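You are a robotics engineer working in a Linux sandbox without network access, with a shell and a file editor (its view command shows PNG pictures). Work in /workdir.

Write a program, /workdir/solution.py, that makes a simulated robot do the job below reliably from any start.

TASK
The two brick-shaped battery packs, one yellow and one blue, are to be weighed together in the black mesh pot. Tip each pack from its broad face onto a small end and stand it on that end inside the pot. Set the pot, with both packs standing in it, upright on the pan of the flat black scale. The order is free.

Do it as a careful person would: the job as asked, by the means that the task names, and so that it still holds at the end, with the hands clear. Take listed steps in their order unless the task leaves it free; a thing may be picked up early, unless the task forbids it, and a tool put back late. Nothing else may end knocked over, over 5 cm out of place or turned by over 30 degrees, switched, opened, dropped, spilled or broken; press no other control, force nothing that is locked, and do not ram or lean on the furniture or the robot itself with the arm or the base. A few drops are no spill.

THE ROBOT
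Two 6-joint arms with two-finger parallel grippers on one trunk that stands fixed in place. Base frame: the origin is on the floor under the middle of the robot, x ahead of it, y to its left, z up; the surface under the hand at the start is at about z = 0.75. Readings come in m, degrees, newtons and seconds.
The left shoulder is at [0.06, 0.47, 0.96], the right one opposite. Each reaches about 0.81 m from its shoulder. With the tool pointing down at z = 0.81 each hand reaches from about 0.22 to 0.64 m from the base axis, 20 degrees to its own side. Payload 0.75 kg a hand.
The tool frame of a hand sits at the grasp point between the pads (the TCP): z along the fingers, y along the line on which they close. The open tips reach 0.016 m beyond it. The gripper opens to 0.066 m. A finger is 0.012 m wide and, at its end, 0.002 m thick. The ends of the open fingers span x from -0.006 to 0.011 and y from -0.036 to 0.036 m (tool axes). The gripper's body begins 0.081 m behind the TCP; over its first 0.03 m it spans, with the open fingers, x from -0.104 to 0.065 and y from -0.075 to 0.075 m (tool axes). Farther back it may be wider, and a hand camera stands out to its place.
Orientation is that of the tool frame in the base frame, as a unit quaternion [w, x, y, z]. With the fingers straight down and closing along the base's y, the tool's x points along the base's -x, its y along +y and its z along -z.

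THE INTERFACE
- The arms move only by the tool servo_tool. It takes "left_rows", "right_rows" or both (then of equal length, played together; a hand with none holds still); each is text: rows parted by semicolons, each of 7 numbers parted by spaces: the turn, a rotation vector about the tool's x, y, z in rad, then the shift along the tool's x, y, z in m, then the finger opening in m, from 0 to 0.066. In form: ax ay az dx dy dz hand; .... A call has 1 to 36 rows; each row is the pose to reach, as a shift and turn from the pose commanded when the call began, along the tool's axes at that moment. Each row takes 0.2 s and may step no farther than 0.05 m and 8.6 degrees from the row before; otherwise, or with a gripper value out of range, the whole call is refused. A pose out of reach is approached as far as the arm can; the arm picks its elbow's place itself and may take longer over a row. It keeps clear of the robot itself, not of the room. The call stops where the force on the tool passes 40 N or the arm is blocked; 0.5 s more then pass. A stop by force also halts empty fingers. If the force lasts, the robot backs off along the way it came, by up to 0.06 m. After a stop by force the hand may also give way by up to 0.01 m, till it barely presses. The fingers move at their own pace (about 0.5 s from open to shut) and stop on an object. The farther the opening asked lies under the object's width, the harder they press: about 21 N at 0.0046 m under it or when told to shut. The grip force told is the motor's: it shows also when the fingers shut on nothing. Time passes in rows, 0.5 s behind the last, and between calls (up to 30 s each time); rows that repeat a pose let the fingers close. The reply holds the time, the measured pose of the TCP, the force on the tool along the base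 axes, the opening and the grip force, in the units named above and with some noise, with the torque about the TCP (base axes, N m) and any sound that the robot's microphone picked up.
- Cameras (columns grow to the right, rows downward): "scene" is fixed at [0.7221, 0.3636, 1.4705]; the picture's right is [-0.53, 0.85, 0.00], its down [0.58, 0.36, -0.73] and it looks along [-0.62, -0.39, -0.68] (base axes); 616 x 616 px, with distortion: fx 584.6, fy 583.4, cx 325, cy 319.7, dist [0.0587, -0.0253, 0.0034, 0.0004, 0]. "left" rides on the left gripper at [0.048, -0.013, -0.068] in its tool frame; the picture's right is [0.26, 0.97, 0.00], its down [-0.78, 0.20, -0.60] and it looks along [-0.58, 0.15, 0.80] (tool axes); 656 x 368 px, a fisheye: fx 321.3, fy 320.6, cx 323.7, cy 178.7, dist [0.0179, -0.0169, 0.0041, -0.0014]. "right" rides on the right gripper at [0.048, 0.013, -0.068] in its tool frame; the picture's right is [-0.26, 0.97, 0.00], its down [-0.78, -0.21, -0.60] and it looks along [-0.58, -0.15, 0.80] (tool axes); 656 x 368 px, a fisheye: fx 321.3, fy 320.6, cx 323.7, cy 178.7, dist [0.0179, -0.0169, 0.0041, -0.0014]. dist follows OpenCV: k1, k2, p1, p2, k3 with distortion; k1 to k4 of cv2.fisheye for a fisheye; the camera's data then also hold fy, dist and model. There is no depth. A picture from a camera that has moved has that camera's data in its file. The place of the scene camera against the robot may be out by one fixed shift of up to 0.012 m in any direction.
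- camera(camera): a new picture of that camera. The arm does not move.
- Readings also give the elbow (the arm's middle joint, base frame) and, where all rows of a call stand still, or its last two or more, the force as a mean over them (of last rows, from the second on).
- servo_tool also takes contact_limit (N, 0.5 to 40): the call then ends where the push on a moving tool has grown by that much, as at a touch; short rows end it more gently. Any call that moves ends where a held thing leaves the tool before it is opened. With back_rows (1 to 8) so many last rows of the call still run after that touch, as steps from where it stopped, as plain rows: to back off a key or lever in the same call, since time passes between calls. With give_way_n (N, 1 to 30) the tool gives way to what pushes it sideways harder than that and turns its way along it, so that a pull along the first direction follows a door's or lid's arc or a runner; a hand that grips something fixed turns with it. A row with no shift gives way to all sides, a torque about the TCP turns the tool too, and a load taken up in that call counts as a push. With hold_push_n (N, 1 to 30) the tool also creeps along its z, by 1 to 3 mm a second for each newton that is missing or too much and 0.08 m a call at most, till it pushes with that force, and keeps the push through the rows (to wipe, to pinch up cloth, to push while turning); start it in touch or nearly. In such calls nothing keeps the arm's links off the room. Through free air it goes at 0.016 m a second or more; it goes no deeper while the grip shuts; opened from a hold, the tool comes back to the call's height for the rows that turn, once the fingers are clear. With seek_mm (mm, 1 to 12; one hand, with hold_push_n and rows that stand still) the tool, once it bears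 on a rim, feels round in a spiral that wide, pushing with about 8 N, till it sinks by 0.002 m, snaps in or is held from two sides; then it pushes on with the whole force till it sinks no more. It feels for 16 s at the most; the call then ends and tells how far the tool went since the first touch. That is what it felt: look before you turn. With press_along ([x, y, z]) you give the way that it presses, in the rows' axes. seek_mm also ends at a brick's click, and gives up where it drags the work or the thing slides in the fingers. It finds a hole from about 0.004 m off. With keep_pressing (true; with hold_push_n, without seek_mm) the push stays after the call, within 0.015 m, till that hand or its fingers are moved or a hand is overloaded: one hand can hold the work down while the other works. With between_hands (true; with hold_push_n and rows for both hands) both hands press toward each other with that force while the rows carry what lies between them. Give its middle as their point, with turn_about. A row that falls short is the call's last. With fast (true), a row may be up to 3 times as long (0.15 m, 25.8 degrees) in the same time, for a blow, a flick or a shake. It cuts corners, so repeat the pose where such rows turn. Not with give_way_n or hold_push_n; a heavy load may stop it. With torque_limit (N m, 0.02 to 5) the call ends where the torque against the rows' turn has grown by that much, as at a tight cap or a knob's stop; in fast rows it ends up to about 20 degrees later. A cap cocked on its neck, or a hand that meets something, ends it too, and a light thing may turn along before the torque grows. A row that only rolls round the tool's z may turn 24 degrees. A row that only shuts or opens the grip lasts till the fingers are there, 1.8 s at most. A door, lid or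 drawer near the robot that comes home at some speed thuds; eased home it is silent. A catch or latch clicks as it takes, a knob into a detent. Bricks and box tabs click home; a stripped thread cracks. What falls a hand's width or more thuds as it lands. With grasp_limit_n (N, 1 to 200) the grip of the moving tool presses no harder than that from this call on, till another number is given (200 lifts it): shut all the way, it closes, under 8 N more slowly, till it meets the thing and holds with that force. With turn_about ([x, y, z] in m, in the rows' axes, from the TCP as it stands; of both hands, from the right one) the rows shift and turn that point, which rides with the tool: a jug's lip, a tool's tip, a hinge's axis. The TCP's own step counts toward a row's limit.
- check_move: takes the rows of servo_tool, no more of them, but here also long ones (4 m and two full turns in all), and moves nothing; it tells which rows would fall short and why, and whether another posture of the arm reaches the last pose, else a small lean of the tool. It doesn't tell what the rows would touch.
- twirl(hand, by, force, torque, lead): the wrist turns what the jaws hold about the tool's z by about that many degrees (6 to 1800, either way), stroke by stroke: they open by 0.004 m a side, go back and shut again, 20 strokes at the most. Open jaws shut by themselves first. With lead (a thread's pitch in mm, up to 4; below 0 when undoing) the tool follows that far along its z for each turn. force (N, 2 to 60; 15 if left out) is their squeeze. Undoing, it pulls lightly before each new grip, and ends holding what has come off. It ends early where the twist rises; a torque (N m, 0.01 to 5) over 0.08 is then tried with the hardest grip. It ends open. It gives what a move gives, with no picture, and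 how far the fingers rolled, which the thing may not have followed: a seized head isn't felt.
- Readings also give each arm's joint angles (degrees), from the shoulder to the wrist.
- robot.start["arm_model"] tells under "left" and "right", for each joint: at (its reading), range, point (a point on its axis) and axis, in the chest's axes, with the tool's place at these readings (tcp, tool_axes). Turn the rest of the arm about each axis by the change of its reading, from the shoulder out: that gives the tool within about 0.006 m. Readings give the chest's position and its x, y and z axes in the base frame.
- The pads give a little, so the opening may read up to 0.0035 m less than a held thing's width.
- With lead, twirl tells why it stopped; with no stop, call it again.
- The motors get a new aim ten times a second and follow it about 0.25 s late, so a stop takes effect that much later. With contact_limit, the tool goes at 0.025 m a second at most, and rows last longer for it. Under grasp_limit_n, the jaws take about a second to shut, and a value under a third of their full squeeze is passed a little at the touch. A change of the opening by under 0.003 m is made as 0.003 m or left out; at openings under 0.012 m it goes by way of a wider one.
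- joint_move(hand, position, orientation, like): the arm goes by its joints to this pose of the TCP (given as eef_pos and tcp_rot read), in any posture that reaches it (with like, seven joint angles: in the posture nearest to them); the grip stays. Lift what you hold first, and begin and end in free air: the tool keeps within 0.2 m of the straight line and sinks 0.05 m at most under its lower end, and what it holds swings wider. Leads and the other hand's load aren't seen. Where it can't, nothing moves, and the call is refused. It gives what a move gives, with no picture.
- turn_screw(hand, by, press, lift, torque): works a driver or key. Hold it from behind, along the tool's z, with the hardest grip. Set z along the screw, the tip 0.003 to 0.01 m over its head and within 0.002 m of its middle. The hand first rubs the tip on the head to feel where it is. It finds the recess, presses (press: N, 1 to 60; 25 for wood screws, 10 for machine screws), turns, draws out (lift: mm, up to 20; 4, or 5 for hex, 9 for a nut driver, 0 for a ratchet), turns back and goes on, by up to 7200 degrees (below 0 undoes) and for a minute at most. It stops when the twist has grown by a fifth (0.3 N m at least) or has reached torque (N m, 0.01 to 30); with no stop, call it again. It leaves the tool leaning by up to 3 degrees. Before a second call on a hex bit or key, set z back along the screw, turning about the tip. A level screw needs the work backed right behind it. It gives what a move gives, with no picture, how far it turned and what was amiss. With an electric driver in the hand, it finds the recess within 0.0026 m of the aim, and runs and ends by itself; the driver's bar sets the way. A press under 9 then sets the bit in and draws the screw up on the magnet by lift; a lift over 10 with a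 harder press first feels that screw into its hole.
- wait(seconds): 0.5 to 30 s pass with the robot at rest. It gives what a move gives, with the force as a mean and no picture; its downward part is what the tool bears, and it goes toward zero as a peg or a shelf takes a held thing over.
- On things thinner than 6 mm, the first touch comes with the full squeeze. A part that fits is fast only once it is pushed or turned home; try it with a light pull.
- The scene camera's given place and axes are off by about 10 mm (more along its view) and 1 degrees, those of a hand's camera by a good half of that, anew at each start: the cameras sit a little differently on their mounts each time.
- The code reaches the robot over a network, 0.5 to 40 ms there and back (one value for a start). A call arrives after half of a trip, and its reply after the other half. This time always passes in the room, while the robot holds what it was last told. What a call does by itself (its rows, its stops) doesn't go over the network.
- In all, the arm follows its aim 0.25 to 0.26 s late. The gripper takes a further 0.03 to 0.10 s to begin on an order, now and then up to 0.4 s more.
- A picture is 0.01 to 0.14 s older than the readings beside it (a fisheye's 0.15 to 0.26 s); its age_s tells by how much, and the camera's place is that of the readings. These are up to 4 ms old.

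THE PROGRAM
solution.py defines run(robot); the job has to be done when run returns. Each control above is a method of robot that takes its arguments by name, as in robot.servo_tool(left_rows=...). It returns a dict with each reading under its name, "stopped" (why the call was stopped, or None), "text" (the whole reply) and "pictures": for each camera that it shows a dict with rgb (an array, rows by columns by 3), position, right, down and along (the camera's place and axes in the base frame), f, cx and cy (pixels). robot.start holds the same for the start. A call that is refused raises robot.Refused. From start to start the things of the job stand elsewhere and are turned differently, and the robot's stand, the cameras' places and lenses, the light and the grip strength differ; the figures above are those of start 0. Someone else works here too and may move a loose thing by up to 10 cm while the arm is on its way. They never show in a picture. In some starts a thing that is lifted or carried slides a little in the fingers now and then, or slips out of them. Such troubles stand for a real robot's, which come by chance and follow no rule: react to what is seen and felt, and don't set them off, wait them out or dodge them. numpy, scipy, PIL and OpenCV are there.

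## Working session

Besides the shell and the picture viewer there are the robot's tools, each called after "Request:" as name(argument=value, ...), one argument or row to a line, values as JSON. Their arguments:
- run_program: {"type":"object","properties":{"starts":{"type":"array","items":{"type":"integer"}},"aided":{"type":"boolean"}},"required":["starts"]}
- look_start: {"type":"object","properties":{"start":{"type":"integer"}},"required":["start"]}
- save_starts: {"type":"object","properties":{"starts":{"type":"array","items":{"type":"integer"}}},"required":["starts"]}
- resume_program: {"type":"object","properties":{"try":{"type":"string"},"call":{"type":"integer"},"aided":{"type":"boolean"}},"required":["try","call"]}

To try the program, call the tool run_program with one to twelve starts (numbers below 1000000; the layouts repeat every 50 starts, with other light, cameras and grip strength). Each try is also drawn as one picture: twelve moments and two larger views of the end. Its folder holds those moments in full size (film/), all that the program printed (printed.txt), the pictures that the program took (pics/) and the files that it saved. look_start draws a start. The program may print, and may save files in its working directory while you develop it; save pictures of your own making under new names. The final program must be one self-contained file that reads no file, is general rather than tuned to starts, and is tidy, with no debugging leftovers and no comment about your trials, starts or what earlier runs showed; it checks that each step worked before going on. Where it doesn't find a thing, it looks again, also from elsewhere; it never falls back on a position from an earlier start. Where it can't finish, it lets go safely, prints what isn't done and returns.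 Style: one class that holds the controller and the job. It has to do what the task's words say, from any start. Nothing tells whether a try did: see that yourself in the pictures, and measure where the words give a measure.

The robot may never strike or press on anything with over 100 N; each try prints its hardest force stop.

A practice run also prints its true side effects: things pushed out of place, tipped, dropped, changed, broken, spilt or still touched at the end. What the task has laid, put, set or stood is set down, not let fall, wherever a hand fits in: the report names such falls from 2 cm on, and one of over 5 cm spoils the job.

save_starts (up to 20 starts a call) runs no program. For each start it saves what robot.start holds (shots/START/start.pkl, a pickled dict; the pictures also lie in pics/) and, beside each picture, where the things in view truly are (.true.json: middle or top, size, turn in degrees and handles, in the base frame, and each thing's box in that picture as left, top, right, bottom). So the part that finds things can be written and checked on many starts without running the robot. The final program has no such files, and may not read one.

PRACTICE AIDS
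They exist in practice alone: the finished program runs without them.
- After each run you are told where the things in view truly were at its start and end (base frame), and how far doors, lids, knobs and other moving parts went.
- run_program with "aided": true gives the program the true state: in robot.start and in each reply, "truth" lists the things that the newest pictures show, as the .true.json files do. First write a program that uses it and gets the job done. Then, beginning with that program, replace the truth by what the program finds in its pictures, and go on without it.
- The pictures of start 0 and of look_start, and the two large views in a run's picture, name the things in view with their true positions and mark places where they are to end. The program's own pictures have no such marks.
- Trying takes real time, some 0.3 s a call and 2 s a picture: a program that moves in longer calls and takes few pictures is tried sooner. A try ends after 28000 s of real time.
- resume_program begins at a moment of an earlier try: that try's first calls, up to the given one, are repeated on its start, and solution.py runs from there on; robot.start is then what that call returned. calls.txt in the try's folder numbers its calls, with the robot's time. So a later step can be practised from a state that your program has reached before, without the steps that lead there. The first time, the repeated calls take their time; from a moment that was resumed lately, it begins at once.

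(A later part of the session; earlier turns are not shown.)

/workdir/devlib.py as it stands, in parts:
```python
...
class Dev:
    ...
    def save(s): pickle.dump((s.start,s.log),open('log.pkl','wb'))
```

View /workdir/m.png

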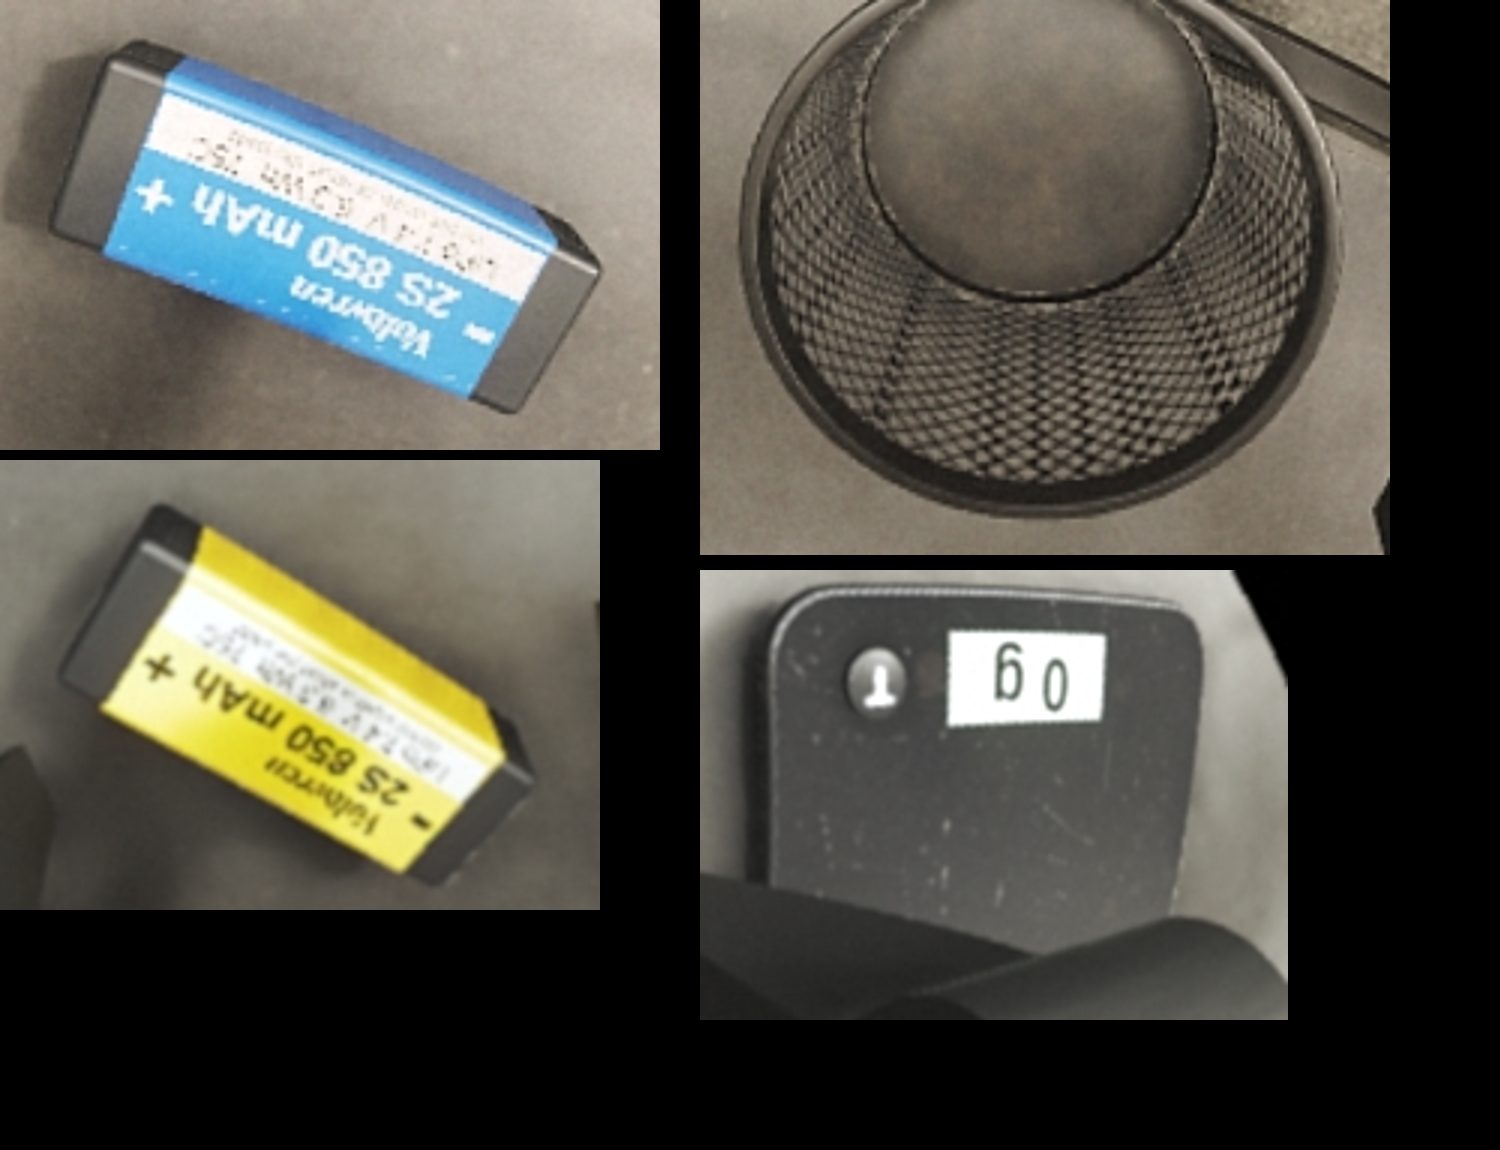

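```bash
cd /workdir; ls -la; ls src runs shots; cat src/geo.py
```

```text
total 8936
drwxr-xr-x  7 agent agent    4096 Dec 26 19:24 .
drwxr-xr-x 22 root  root     4096 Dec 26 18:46 ..
-rw-r--r--  1 agent agent     692 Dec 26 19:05 a1.py
-rw-r--r--  1 agent agent     860 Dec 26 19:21 a2.py
-rw-r--r--  1 agent agent    4206 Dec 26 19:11 ba.py
-rw-r--r--  1 agent agent     927 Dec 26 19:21 body.py
-rw-r--r--  1 agent agent    2038 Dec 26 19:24 c1.py
-rw-r--r--  1 agent agent    1369 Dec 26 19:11 camlib.py
-rw-r--r--  1 agent agent    1415 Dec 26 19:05 devlib.py
-rw-r--r--  1 agent agent    2180 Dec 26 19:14 fit1.py
-rw-r--r--  1 agent agent    1423 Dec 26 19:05 kin.py
-rw-r--r--  1 agent agent     724 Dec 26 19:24 lib.py
-rw-r--r--  1 agent agent  991718 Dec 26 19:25 m.png
-rw-r--r--  1 agent agent 3244179 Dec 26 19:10 m0.png
-rw-r--r--  1 agent agent 4811245 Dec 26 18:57 m1.png
-rw-r--r--  1 agent agent     644 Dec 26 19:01 mont.py
drwxr-xr-x  2 agent agent    4096 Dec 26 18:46 pics
drwxr-xr-x  9 agent agent    4096 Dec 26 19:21 runs
drwxr-xr-x 32 agent agent    4096 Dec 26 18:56 shots
-rw-r--r--  1 agent agent    7179 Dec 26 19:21 solution.py
drwxr-xr-x  2 agent agent    4096 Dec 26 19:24 src
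drwxr-xr-x  3 agent agent    4096 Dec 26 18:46 start0
-rw-r--r--  1 agent agent     649 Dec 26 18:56 summ.py
-rw-r--r--  1 agent agent    2919 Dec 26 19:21 tbase.py
runs:
003_start0
004_start0
005_start0
005_start6
006_start1
006_start3
007_start3

shots:
0
1
10
11
12
13
14
15
16
17
18
19
2
20
21
22
23
24
25
26
27
28
29
3
4
5
6
7
8
9

src:
cam.py
geo.py
import itertools
from types import SimpleNamespace

import cv2
import numpy as np
from scipy.optimize import least_squares
from scipy.spatial.transform import Rotation

HANDS = ("left", "right")
JOINTS = [0, 1, 3, 4, 5, 6]
DEG = np.pi / 180
OPEN = 0.066


def turn(vector):
    """Rotation matrix of a rotation vector."""
    return cv2.Rodrigues(np.asarray(vector, float))[0]


def turn_vector(matrix):
    return Rotation.from_matrix(matrix).as_rotvec()


def frame(position=(0, 0, 0), rotation=np.eye(3)):
    pose = np.eye(4)
    pose[:3, :3], pose[:3, 3] = rotation, position
    return pose


def inverse(pose):
    return frame(-pose[:3, :3].T @ pose[:3, 3], pose[:3, :3].T)


def carry(pose, points):
    """Points given in a frame, expressed in that frame's parent."""
    return np.asarray(points, float) @ pose[:3, :3].T + pose[:3, 3]


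def wrap(angle):
    return (angle + np.pi) % (2 * np.pi) - np.pi


def tool_pose(position, heading, pitch=0.0, roll=0.0):
    """The hand camera looks toward the heading; a positive pitch swings the fingertips that way."""
    rotation = Rotation.from_euler("ZYX", [heading, -pitch, roll]).as_matrix()
    return frame(position, rotation @ np.diag([-1.0, 1.0, -1.0]))


def tool_angles(pose):
    heading, pitch, roll = Rotation.from_matrix(pose[:3, :3] @ np.diag([-1.0, 1.0, -1.0])).as_euler("ZYX")
    return np.array([heading, -pitch, roll])


def forward(arm, angles):
    """TCP pose, Jacobian and joint places for the given joint angles."""
    rotation, shift = np.eye(3), np.zeros(3)
    places, axes = np.empty((6, 3)), np.empty((6, 3))
    for i in range(6):
        places[i], axes[i] = rotation @ arm.points[i] + shift, rotation @ arm.axes[i]
        rotation = rotation @ turn(arm.axes[i] * (angles[i] - arm.home[i]))
        shift = places[i] - rotation @ arm.points[i]
    pose = frame(shift, rotation) @ arm.tool
    return pose, np.vstack([np.cross(axes, pose[:3, 3] - places).T, axes.T]), places


def pose_error(goal, pose):
    return np.r_[goal[:3, 3] - pose[:3, 3], turn_vector(goal[:3, :3] @ pose[:3, :3].T)]


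def solve_joints(arm, goal, angles):
    """Joint angles near the given ones that reach the goal, or None."""
    angles = angles.copy()
    for _ in range(25):
        pose, jacobian, _ = forward(arm, angles)
        error = pose_error(goal, pose)
        if np.abs(error).max() < 2e-5:
            return angles
        step = np.linalg.solve(jacobian.T @ jacobian + 1e-6 * np.eye(6), jacobian.T @ error)
        angles += step * min(1.0, 0.4 / np.abs(step).max())
    return None


def read_arm(start, hand):
    model = start["arm_model"][hand]
    chest = frame(start["chest position"], Rotation.from_matrix(np.transpose(start["chest axes"])).as_matrix())
    axes = np.array(model["axis"])[JOINTS] @ chest[:3, :3].T
    tool = frame(model["tcp"], Rotation.from_matrix(np.transpose(model["tool_axes"])).as_matrix())
    home = np.radians(model["at"])[JOINTS]
    return SimpleNamespace(
        home=home, limits=np.radians(model["range"])[JOINTS], tool=chest @ tool,
        points=carry(chest, np.array(model["point"])[JOINTS]), axes=axes / np.linalg.norm(axes, axis=1)[:, None],
        aim=home.copy(), angles=home.copy(), offsets=np.zeros(6), mount=np.eye(4), opening=OPEN,
        friction=np.radians([0.15, 0.8, 0.45, 0.45, 0.45, 0.25]))
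```

```bash
cd /workdir; cat src/cam.py; echo ------; cat tbase.py; echo ------; cat lib.py; echo ------; cat c1.py; echo -----; cat mont.py
```

```text
# ---------------------------------------------------------------- cameras

def make_view(hand, arm, picture):
    axes = np.transpose([picture["right"], picture["down"], picture["along"]])
    reported = frame(picture["position"], Rotation.from_matrix(axes).as_matrix())
    view = SimpleNamespace(
        hand=hand, rgb=picture["rgb"], angles=arm.angles.copy(), opening=arm.width,
        focal=np.array([picture["f"], picture["fy"]]), centre=np.array([picture["cx"], picture["cy"]]),
        bend=np.r_[np.asarray(picture["dist"])[3::-1], 1.0],
        seat=inverse(forward(arm, arm.angles)[0]) @ reported)
    place_view(view, arm)
    return view


def place_view(view, arm):
    """Work out where the tool and the camera truly were, by the arm's calibration."""
    view.tool = forward(arm, view.angles + arm.offsets)[0]
    view.pose = view.tool @ arm.mount @ view.seat


def project(view, points):
    local = (points - view.pose[:3, 3]) @ view.pose[:3, :3]
    across = np.hypot(local[..., 0], local[..., 1]) + 1e-12
    angle = np.arctan2(across, local[..., 2])
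    radius = angle * np.polyval(view.bend, np.minimum(angle, 1.5) ** 2)
    return local[..., :2] * (radius / across)[..., None] * view.focal + view.centre


def camera_rays(view, pixels):
    flat = (np.asarray(pixels, float) - view.centre) / view.focal
    radius = np.linalg.norm(flat, axis=-1, keepdims=True) + 1e-12
    angle = radius
    for _ in range(6):
        angle = radius / np.polyval(view.bend, angle ** 2)
    return np.concatenate([flat * np.sin(angle) / radius, np.cos(angle)], axis=-1)


def drop_to(view, pixels, height):
    """Where the pixels' rays meet the level plane at that height."""
    rays = camera_rays(view, pixels) @ view.pose[:3, :3].T
    return view.pose[:3, 3] + rays * ((height - view.pose[2, 3]) / np.minimum(rays[..., 2], -0.02))[..., None]


def match_views(views, table):
    """Pairs of rays (view, view, ray, ray) that look at the same spot of the work top."""
    sift = cv2.SIFT_create(900, contrastThreshold=0.012)
    found = []
    for view in views:
        keys, codes = sift.detectAndCompute(cv2.cvtColor(view.rgb, cv2.COLOR_RGB2GRAY), None)
        pixels = np.array([key.pt for key in keys]) - 0.25
        spots = drop_to(view, pixels, table + 0.015)
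        near = np.linalg.norm(spots - view.pose[:3, 3], axis=1) < 0.7
        found.append((pixels[near], spots[near], np.sqrt(codes / codes.sum(1, keepdims=True))[near]))
    pairs = []
    for i, j in itertools.combinations(range(len(views)), 2):
        (pixels_i, spots_i, codes_i), (pixels_j, spots_j, codes_j) = found[i], found[j]
        if min(len(pixels_i), len(pixels_j)) < 10:
            continue
        unlike = 1 - codes_i @ codes_j.T
        best, two = unlike.argmin(1), np.partition(unlike, 1, axis=1)[:, :2]
        good = (two[:, 0] < 0.55 * two[:, 1]) & (unlike.argmin(0)[best] == np.arange(len(best)))
        good &= np.linalg.norm(spots_i - spots_j[best], axis=1) < 0.09
        good &= np.linalg.norm(pixels_i - pixels_j[best], axis=1) > 5
        if good.sum() >= 6:
            for a, b in zip(camera_rays(views[i], pixels_i[good][:60]), camera_rays(views[j], pixels_j[best[good]][:60])):
                pairs.append((i, j, a, b))
    return [np.array(column) for column in zip(*pairs)]


def ray_gaps(views, pairs):
    """By how many pixels the two rays of each pair miss each other."""
    poses = np.array([view.pose for view in views])
    first, second = poses[pairs[0]], poses[pairs[1]]
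    a = np.einsum("nij,nj->ni", first[:, :3, :3], pairs[2])
    b = np.einsum("nij,nj->ni", second[:, :3, :3], pairs[3])
    base = second[:, :3, 3] - first[:, :3, 3]
    spread = np.sqrt((np.cross(base, a) ** 2 + np.cross(base, b) ** 2).sum(1))
    return (base * np.cross(a, b)).sum(1) / spread * views[0].focal[0]
------
import pickle
np.set_printoptions(precision=2,suppress=True,linewidth=200)
class T:
    def __init__(s,robot):
        s.robot=robot;s.arms={h:read_arm(robot.start,h) for h in HANDS};s.log=[];s.r=robot.start
    def take(s,r):
        s.r=r
        for h,a in s.arms.items():
            q=np.radians(r[h+'_joint angles'])[JOINTS];P,Jm,_=forward(a,q)
            A=np.vstack([np.eye(6)/(0.03*DEG),Jm[:3]/1e-4]);b=np.r_[np.zeros(6),(r[h+'_eef_pos']-P[:3,3])/1e-4]
            a.angles=q+np.linalg.lstsq(A,b,rcond=None)[0]
    def plan(s,h,goal,n):
        a=s.arms[h];P=forward(a,a.angles+a.offsets)[0];E=[]
        for X in(P,goal):
            e=tool_angles(X);d=X[:2,3]-a.points[0,:2];rad=np.arctan2(d[1],d[0]);e[0]=rad+wrap(e[0]-rad);E.append(np.r_[X[:3,3],e])
        if n is None: return int(np.ceil(max(np.linalg.norm(E[1][:3]-E[0][:3])/.025,np.linalg.norm(E[1][3:]-E[0][3:])/(4.5*DEG),2)))
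        q=a.angles+a.offsets;Q=[]
        for t in np.arange(1,n+1)/n:
            t=.5*t+.5*(.5-.5*np.cos(np.pi*t));e=E[0]+(E[1]-E[0])*t;q=solve_joints(a,tool_pose(e[:3],*e[3:]),q);Q.append(q-a.offsets)
        return np.array(Q)
    def move(s,goals,n=None,hold=2,relax=True):
        n=n or max(s.plan(h,g,None) for h,g in goals.items())
        C={};G={};Q0={}
        for h,g in goals.items():
            a=s.arms[h];Q=s.plan(h,g,n);lead=np.zeros(6);c=[];prev=a.angles
            for q in Q:
                lead=np.clip(lead+(q-prev)*8,-a.friction,a.friction);prev=q;c.append(q+lead)
            C[h]=c+[c[-1]]*hold+([Q[-1]] if relax else []);G[h]=(Q[-1],lead);Q0[h]=a.angles
        for k in range(0,len(C[h]),36):
            kw={}
            for h in C:
                a=s.arms[h];B=inverse(forward(a,a.aim)[0]);rows=[]
                for q in C[h][k:k+36]:
                    D=B@forward(a,q)[0];rows.append(' '.join('%.6f'%v for v in[*turn_vector(D[:3,:3]),*D[:3,3],a.opening]))
                kw[h+'_rows']=';'.join(rows);a.aim=q
            r=s.robot.servo_tool(**kw);s.take(r)
            if r['stopped'] or 'short' in r['text']:print('!!',r['stopped'],[l for l in r['text'].split('\n') if 'short' in l])
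        for h,g in goals.items():
            a=s.arms[h];e=pose_error(g,forward(a,a.angles+a.offsets)[0])
            print(h,r['time_s'],'err',e[:3]*1000,'dq',(G[h][0]-Q0[h])/DEG,'res',(G[h][0]-a.angles)/DEG,'F',r[h+'_contact_force'])
            s.log.append(dict(kind='move',h=h,q0=Q0[h],goal=G[h][0],lead=G[h][1],q=a.angles,r=r))
    def cam(s,c):
        r=s.robot.camera(camera=c);s.log.append(dict(kind='cam',c=c,pic=r['pictures'][c],r=s.r,q=s.arms[c].angles if c!='scene' else None,truth=r.get('truth')))
SURVEY=[(.30,.20,1.0,0,-20,0),(.28,.36,1.0,0,-20,0),(.30,.40,.93,-50,0,0),(.45,.38,.97,-110,-10,0),(.44,.22,.97,-150,-15,0),(.42,.20,.95,-90,10,0),(.40,.2,.93,-100,35,0),(.32,.17,.94,-40,-15,0),(.34,.17,.95,30,0,0),(.44,.18,.97,100,-15,0),(.36,.2,.94,30,30,0),(.30,.3,.98,0,-10,0)]
------
import pickle,sys,time,glob,os
for f in os.environ.get('PARTS','geo cam').split(): exec(open(f'/workdir/src/{f}.py').read())
np.set_printoptions(precision=2,suppress=True,linewidth=200)
def load(run):
    S,L=pickle.load(open(run+'/log.pkl','rb'));arms={h:read_arm(S,h) for h in HANDS};V=[]
    for l in L:
        if l['kind']=='cam' and l['c']!='scene':
            a=arms[l['c']];a.angles=l['q'] if 'q' in l else np.radians(l['r'][l['c']+'_joint angles'])[JOINTS];a.width=l['r'][l['c']+'_gripper_width']
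            v=make_view(l['c'],a,l['pic']);v.truth=l['truth'];V.append(v)
    return arms,V
def truth(V,name):
    for v in V:
        for t in v.truth or []:
            if t['name']==name and 'centre' in t:return t
------
from lib import *
PR=np.tile(np.r_[np.radians([1,1,1,3,1.5,4]),[.006]*3,[.5*DEG]*3],2)
def calib(arms,V,pairs):
    def setp(x):
        for y,h in zip((x*PR).reshape(2,-1),HANDS):
            a=arms[h];a.offsets=y[:6];c=next(v for v in V if v.hand==h).seat[:3,3];a.mount=frame(c+y[6:9],turn(y[9:12]))@frame(-c)
        for v in V:place_view(v,arms[v.hand])
    def f(x,w): setp(x);return np.r_[ray_gaps(V,pairs)*w,x]
    x=np.zeros(len(PR))
    for sc in(20,8,3,1.5,1,1):
        setp(x);w=1/(1+(ray_gaps(V,pairs)/sc/2)**2)/sc/2
        r=least_squares(f,x,args=(w,),max_nfev=3);x=r.x
    setp(x);return x*PR,np.sqrt(np.diag(np.linalg.inv(r.jac.T@r.jac)))*PR
if __name__=='__main__':
  for run in sys.argv[1:]:
    arms,V=load(run);V=V[:58];t=time.time();pairs=match_views(V,.75);t1=time.time()
    x,sd=calib(arms,V,pairs);g=abs(ray_gaps(V,pairs));print(run,len(g),np.median(g),(g<1.5).mean(),t1-t,time.time()-t1)
    u=np.r_[[1/DEG]*6,[1000]*3,[1/DEG]*3]
    print(x.reshape(2,-1)*u);print(sd.reshape(2,-1)*u)
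    P=np.array([v.pose for v in V]);A,B=P[pairs[0]],P[pairs[1]];a=np.einsum('nij,nj->ni',A[:,:3,:3],pairs[2]);b=np.einsum('nij,nj->ni',B[:,:3,:3],pairs[3])
    n=np.cross(a,b);s=(np.cross(B[:,:3,3]-A[:,:3,3],b)*n).sum(1)/(n*n).sum(1);X=A[:,:3,3]+a*s[:,None];ok=(g<1)&(np.linalg.norm(n,axis=1)>.25)
    c=truth(V,'parts scale')['centre'];m=ok&(abs(X[:,0]-c[0])<.1)&(abs(X[:,1]-c[1])<.075);print('scale z',m.sum(),np.percentile(X[m,2],[25,50,75])*1000)
    pickle.dump((arms,V),open(run+'/cal.pkl','wb'))
    ims=[]
    for h in HANDS:
        vs=[v for v in V if v.hand==h];im=np.uint8(np.clip(np.percentile([v.rgb for v in vs],70,axis=0)*1.5,0,255));im=cv2.resize(im,None,fx=2,fy=2,interpolation=cv2.INTER_CUBIC)[:480,250:1100].copy();v=vs[0]
        for y in(-.033,.033):
            for P in[(-.006,y,.016),(.006,y,.016),(0,y,0)]:
                u=project(v,carry(v.tool,P));cv2.circle(im,(int(u[0]*2+.5-250),int(u[1]*2+.5)),2,(255,0,0),-1)
        ims.append(im)
    cv2.imwrite(run+'/tips.png',np.hstack(ims)[...,::-1])
-----
import sys,glob
from PIL import Image, ImageDraw
def mont(files,out,cols=3,scale=1.0):
    ims=[Image.open(f).convert('RGB') for f in files]
    w=int(max(i.width for i in ims)*scale);h=int(max(i.height for i in ims)*scale)
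    W=Image.new('RGB',(w*cols,h*((len(ims)+cols-1)//cols)))
    for k,(i,f) in enumerate(zip(ims,files)):
        i=i.resize((int(i.width*scale),int(i.height*scale)),Image.LANCZOS)
        ImageDraw.Draw(i).text((4,4),'/'.join(f.split('/')[-3::2]),fill=(0,255,0))
        W.paste(i,(w*(k%cols),h*(k//cols)))
    W.save(out)
if __name__=='__main__':
    mont(sys.argv[4:],sys.argv[1],int(sys.argv[2]),float(sys.argv[3]))
```

```bash
cd /workdir; ls runs/006_start1 runs/006_start1/pics | head -60; python mont.py m.png 3 0.8 $(ls runs/006_start1/pics/*left.png | head -13); python mont.py m0.png 3 0.8 $(ls runs/006_start1/pics/*right.png | head -13)
```

```text
runs/006_start1:
cal.pkl
calls.txt
film
film.png
log.pkl
pics
printed.txt
solution.py
tips.png

runs/006_start1/pics:
000_left.json
000_left.png
000_right.json
000_right.png
000_scene.json
000_scene.png
002_left.json
002_left.png
003_right.json
003_right.png
005_left.json
005_left.png
006_right.json
006_right.png
009_left.json
009_left.png
010_right.json
010_right.png
012_left.json
012_left.png
013_right.json
013_right.png
016_left.json
016_left.png
017_right.json
017_right.png
019_left.json
019_left.png
020_right.json
020_right.png
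023_left.json
023_left.png
024_right.json
024_right.png
026_left.json
026_left.png
027_right.json
027_right.png
030_left.json
030_left.png
031_right.json
031_right.png
033_left.json
033_left.png
034_right.json
034_right.png
037_left.json
037_left.png
```

View /workdir/m.png

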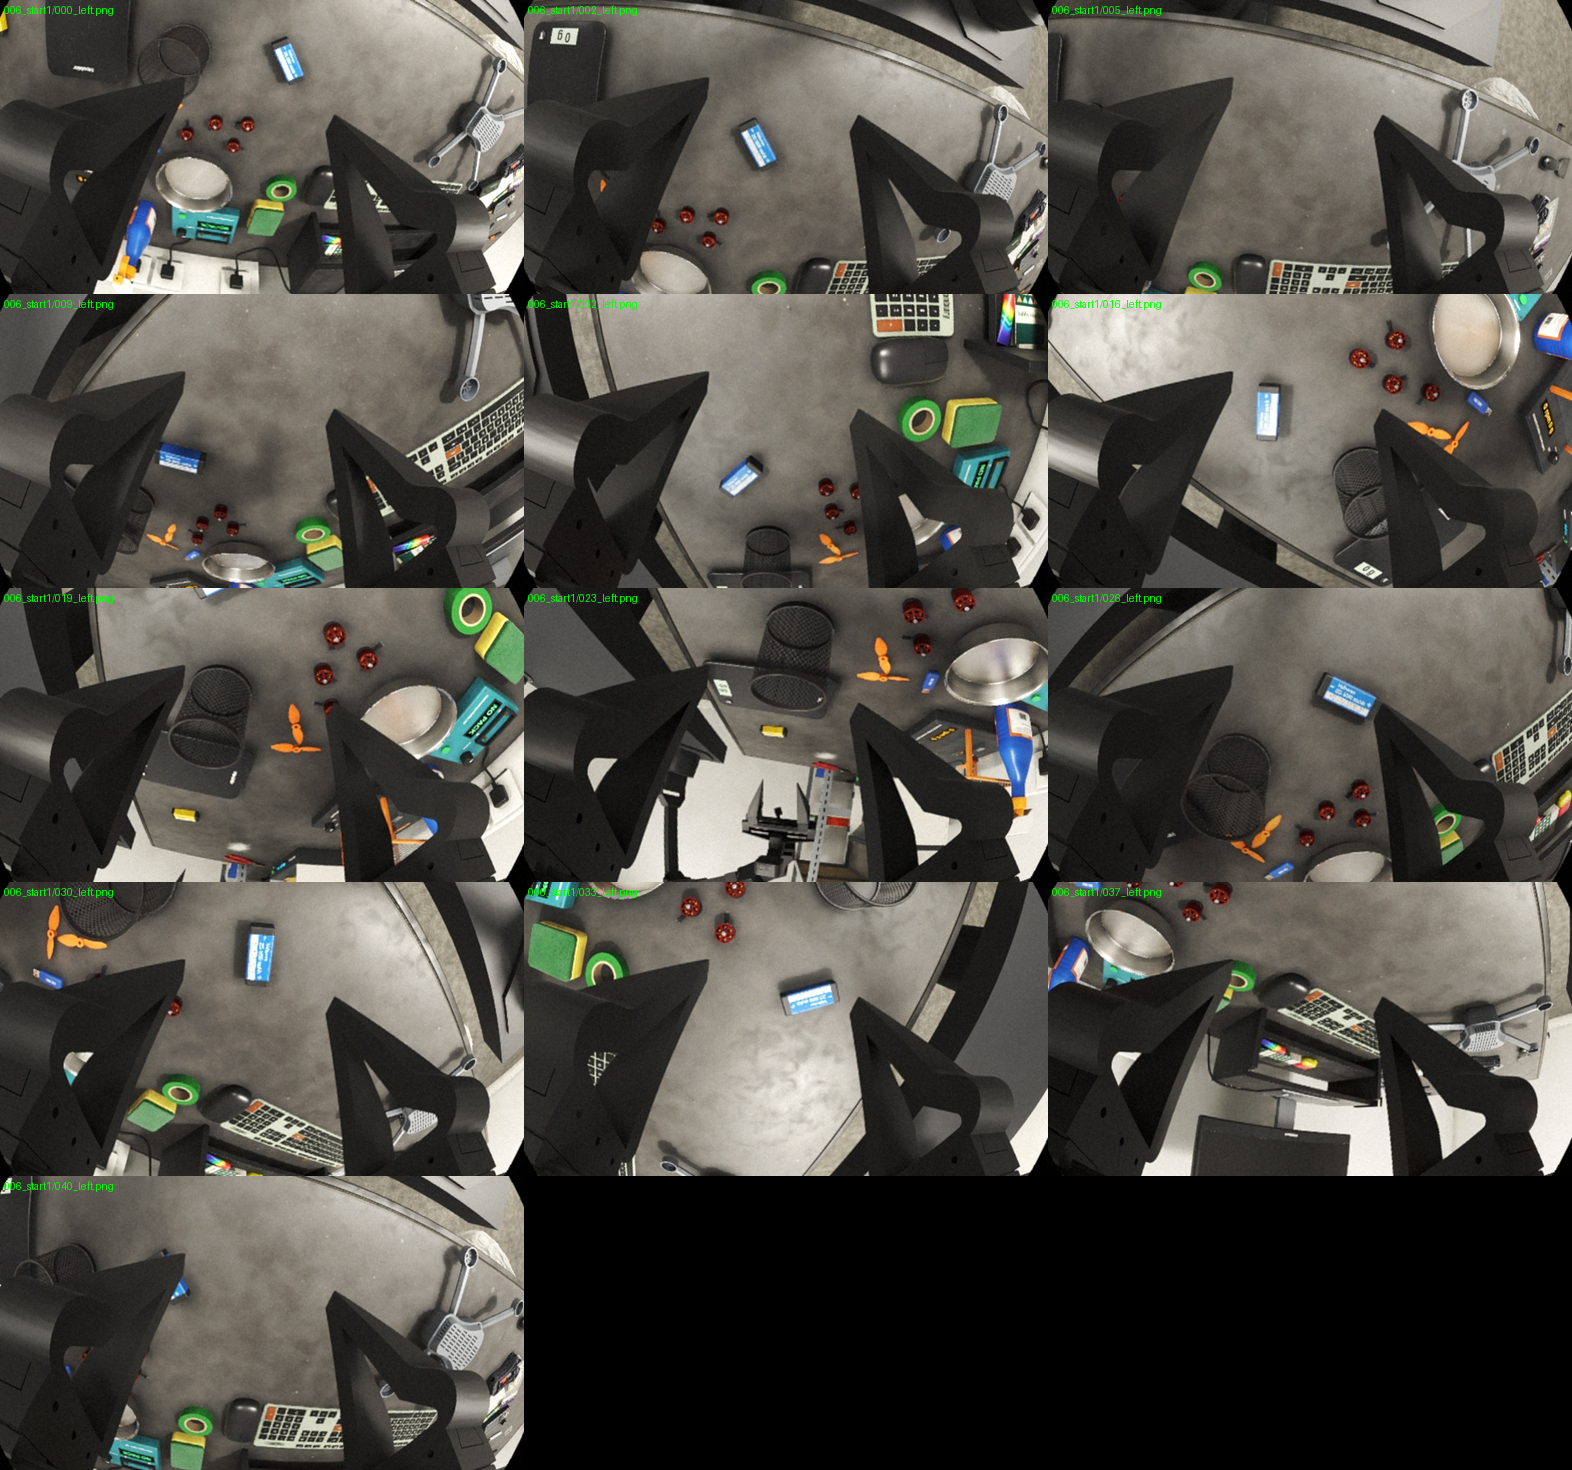

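View /workdir/m0.png

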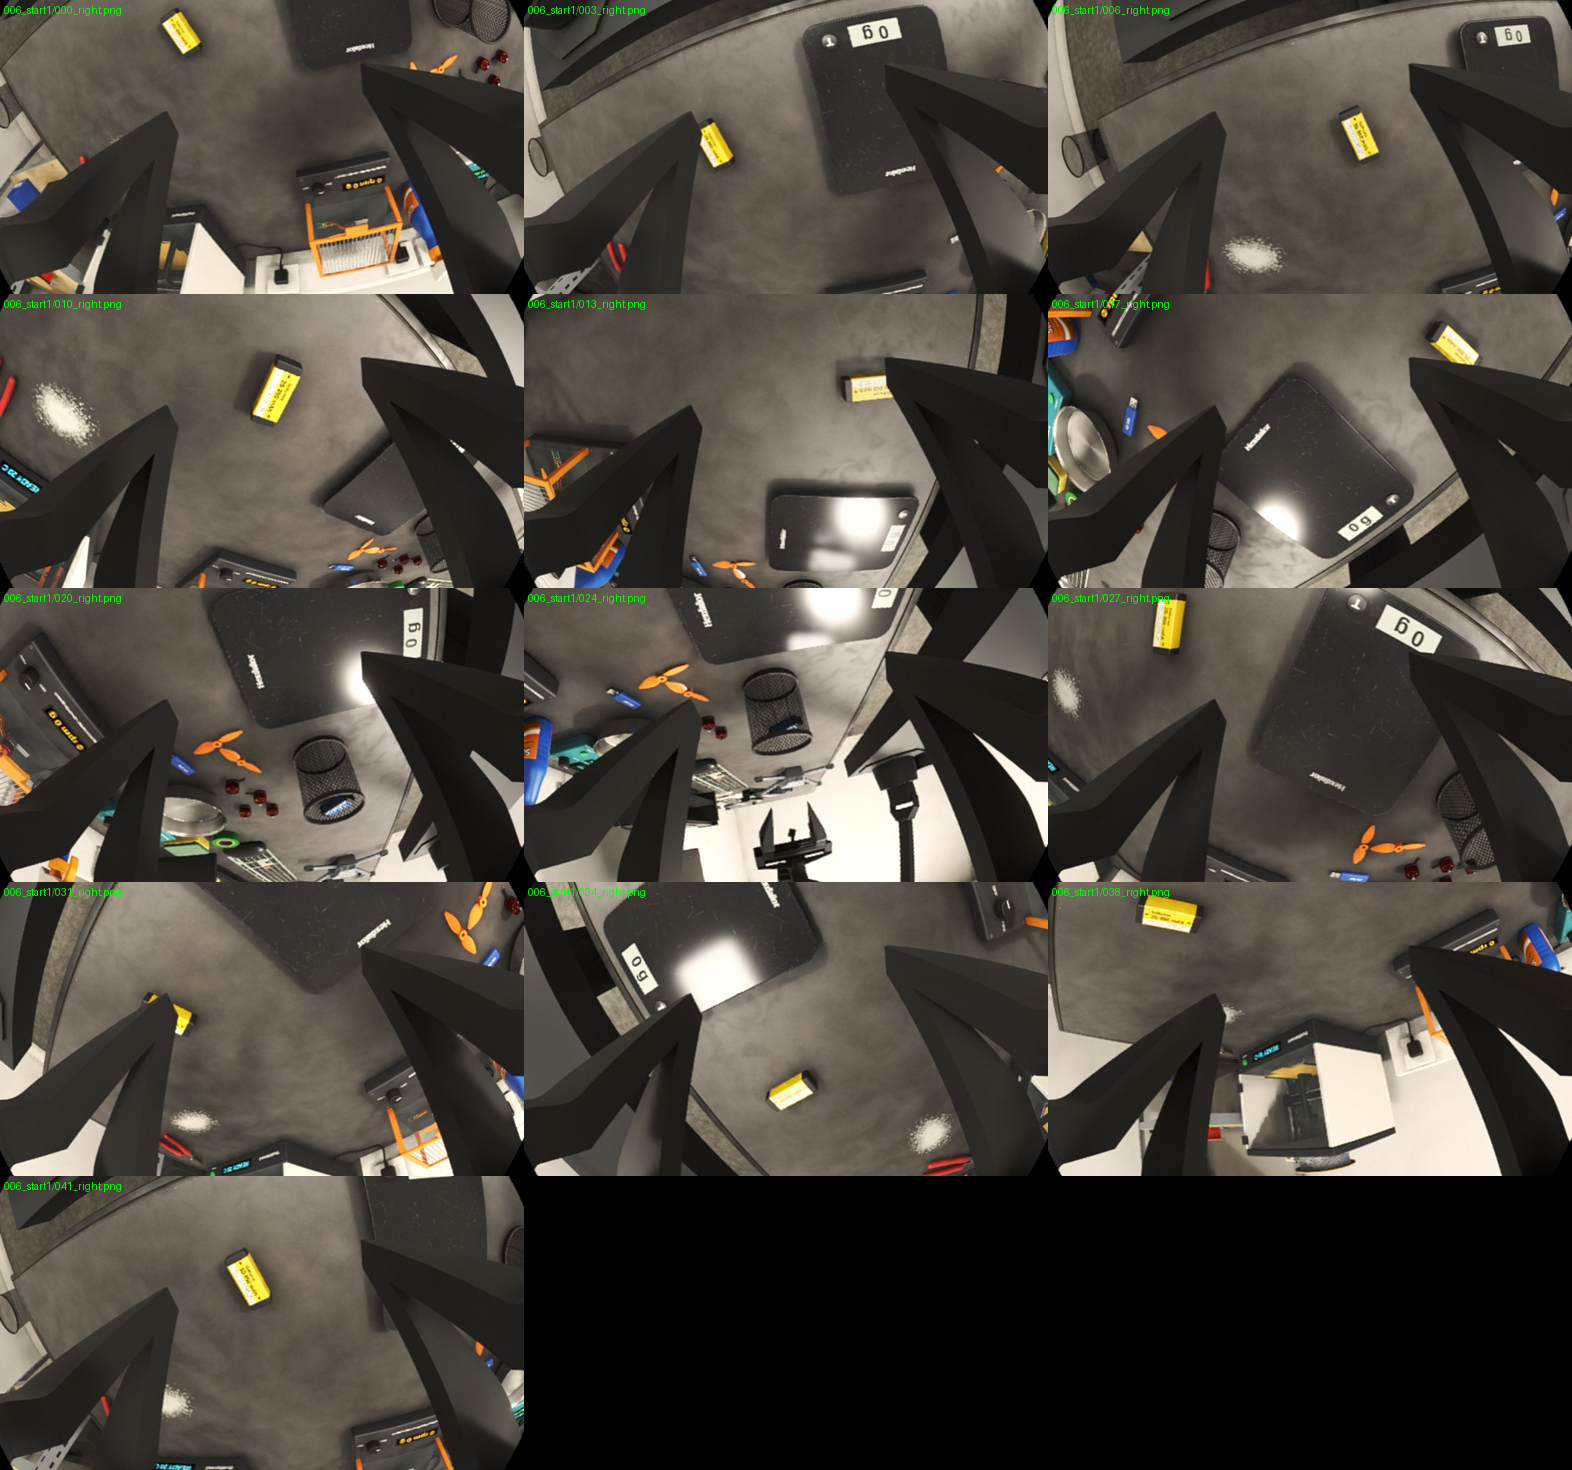

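View /workdir/start0/pics/000_scene.png

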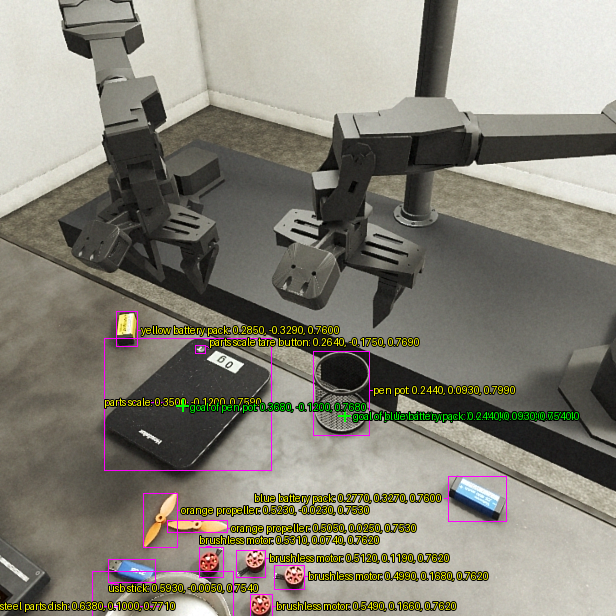

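```bash
cd /workdir; ls runs/004_start0/pics/*.png | wc -l; python mont.py m.png 3 0.8 $(ls runs/004_start0/pics/*left.png | head -15); python - <<'E'
from PIL import Image
import numpy as np
ims=[]
for n in (143,145,148):
    im=Image.open(f'runs/005_start6/pics/{n}_left.png').convert('RGB');ims.append(im)
W=Image.new('RGB',(656*2,368*2))
for k,i in enumerate(ims):W.paste(i,(656*(k%2),368*(k//2)))
W.save('m0.png')
E
```

```text
14
```

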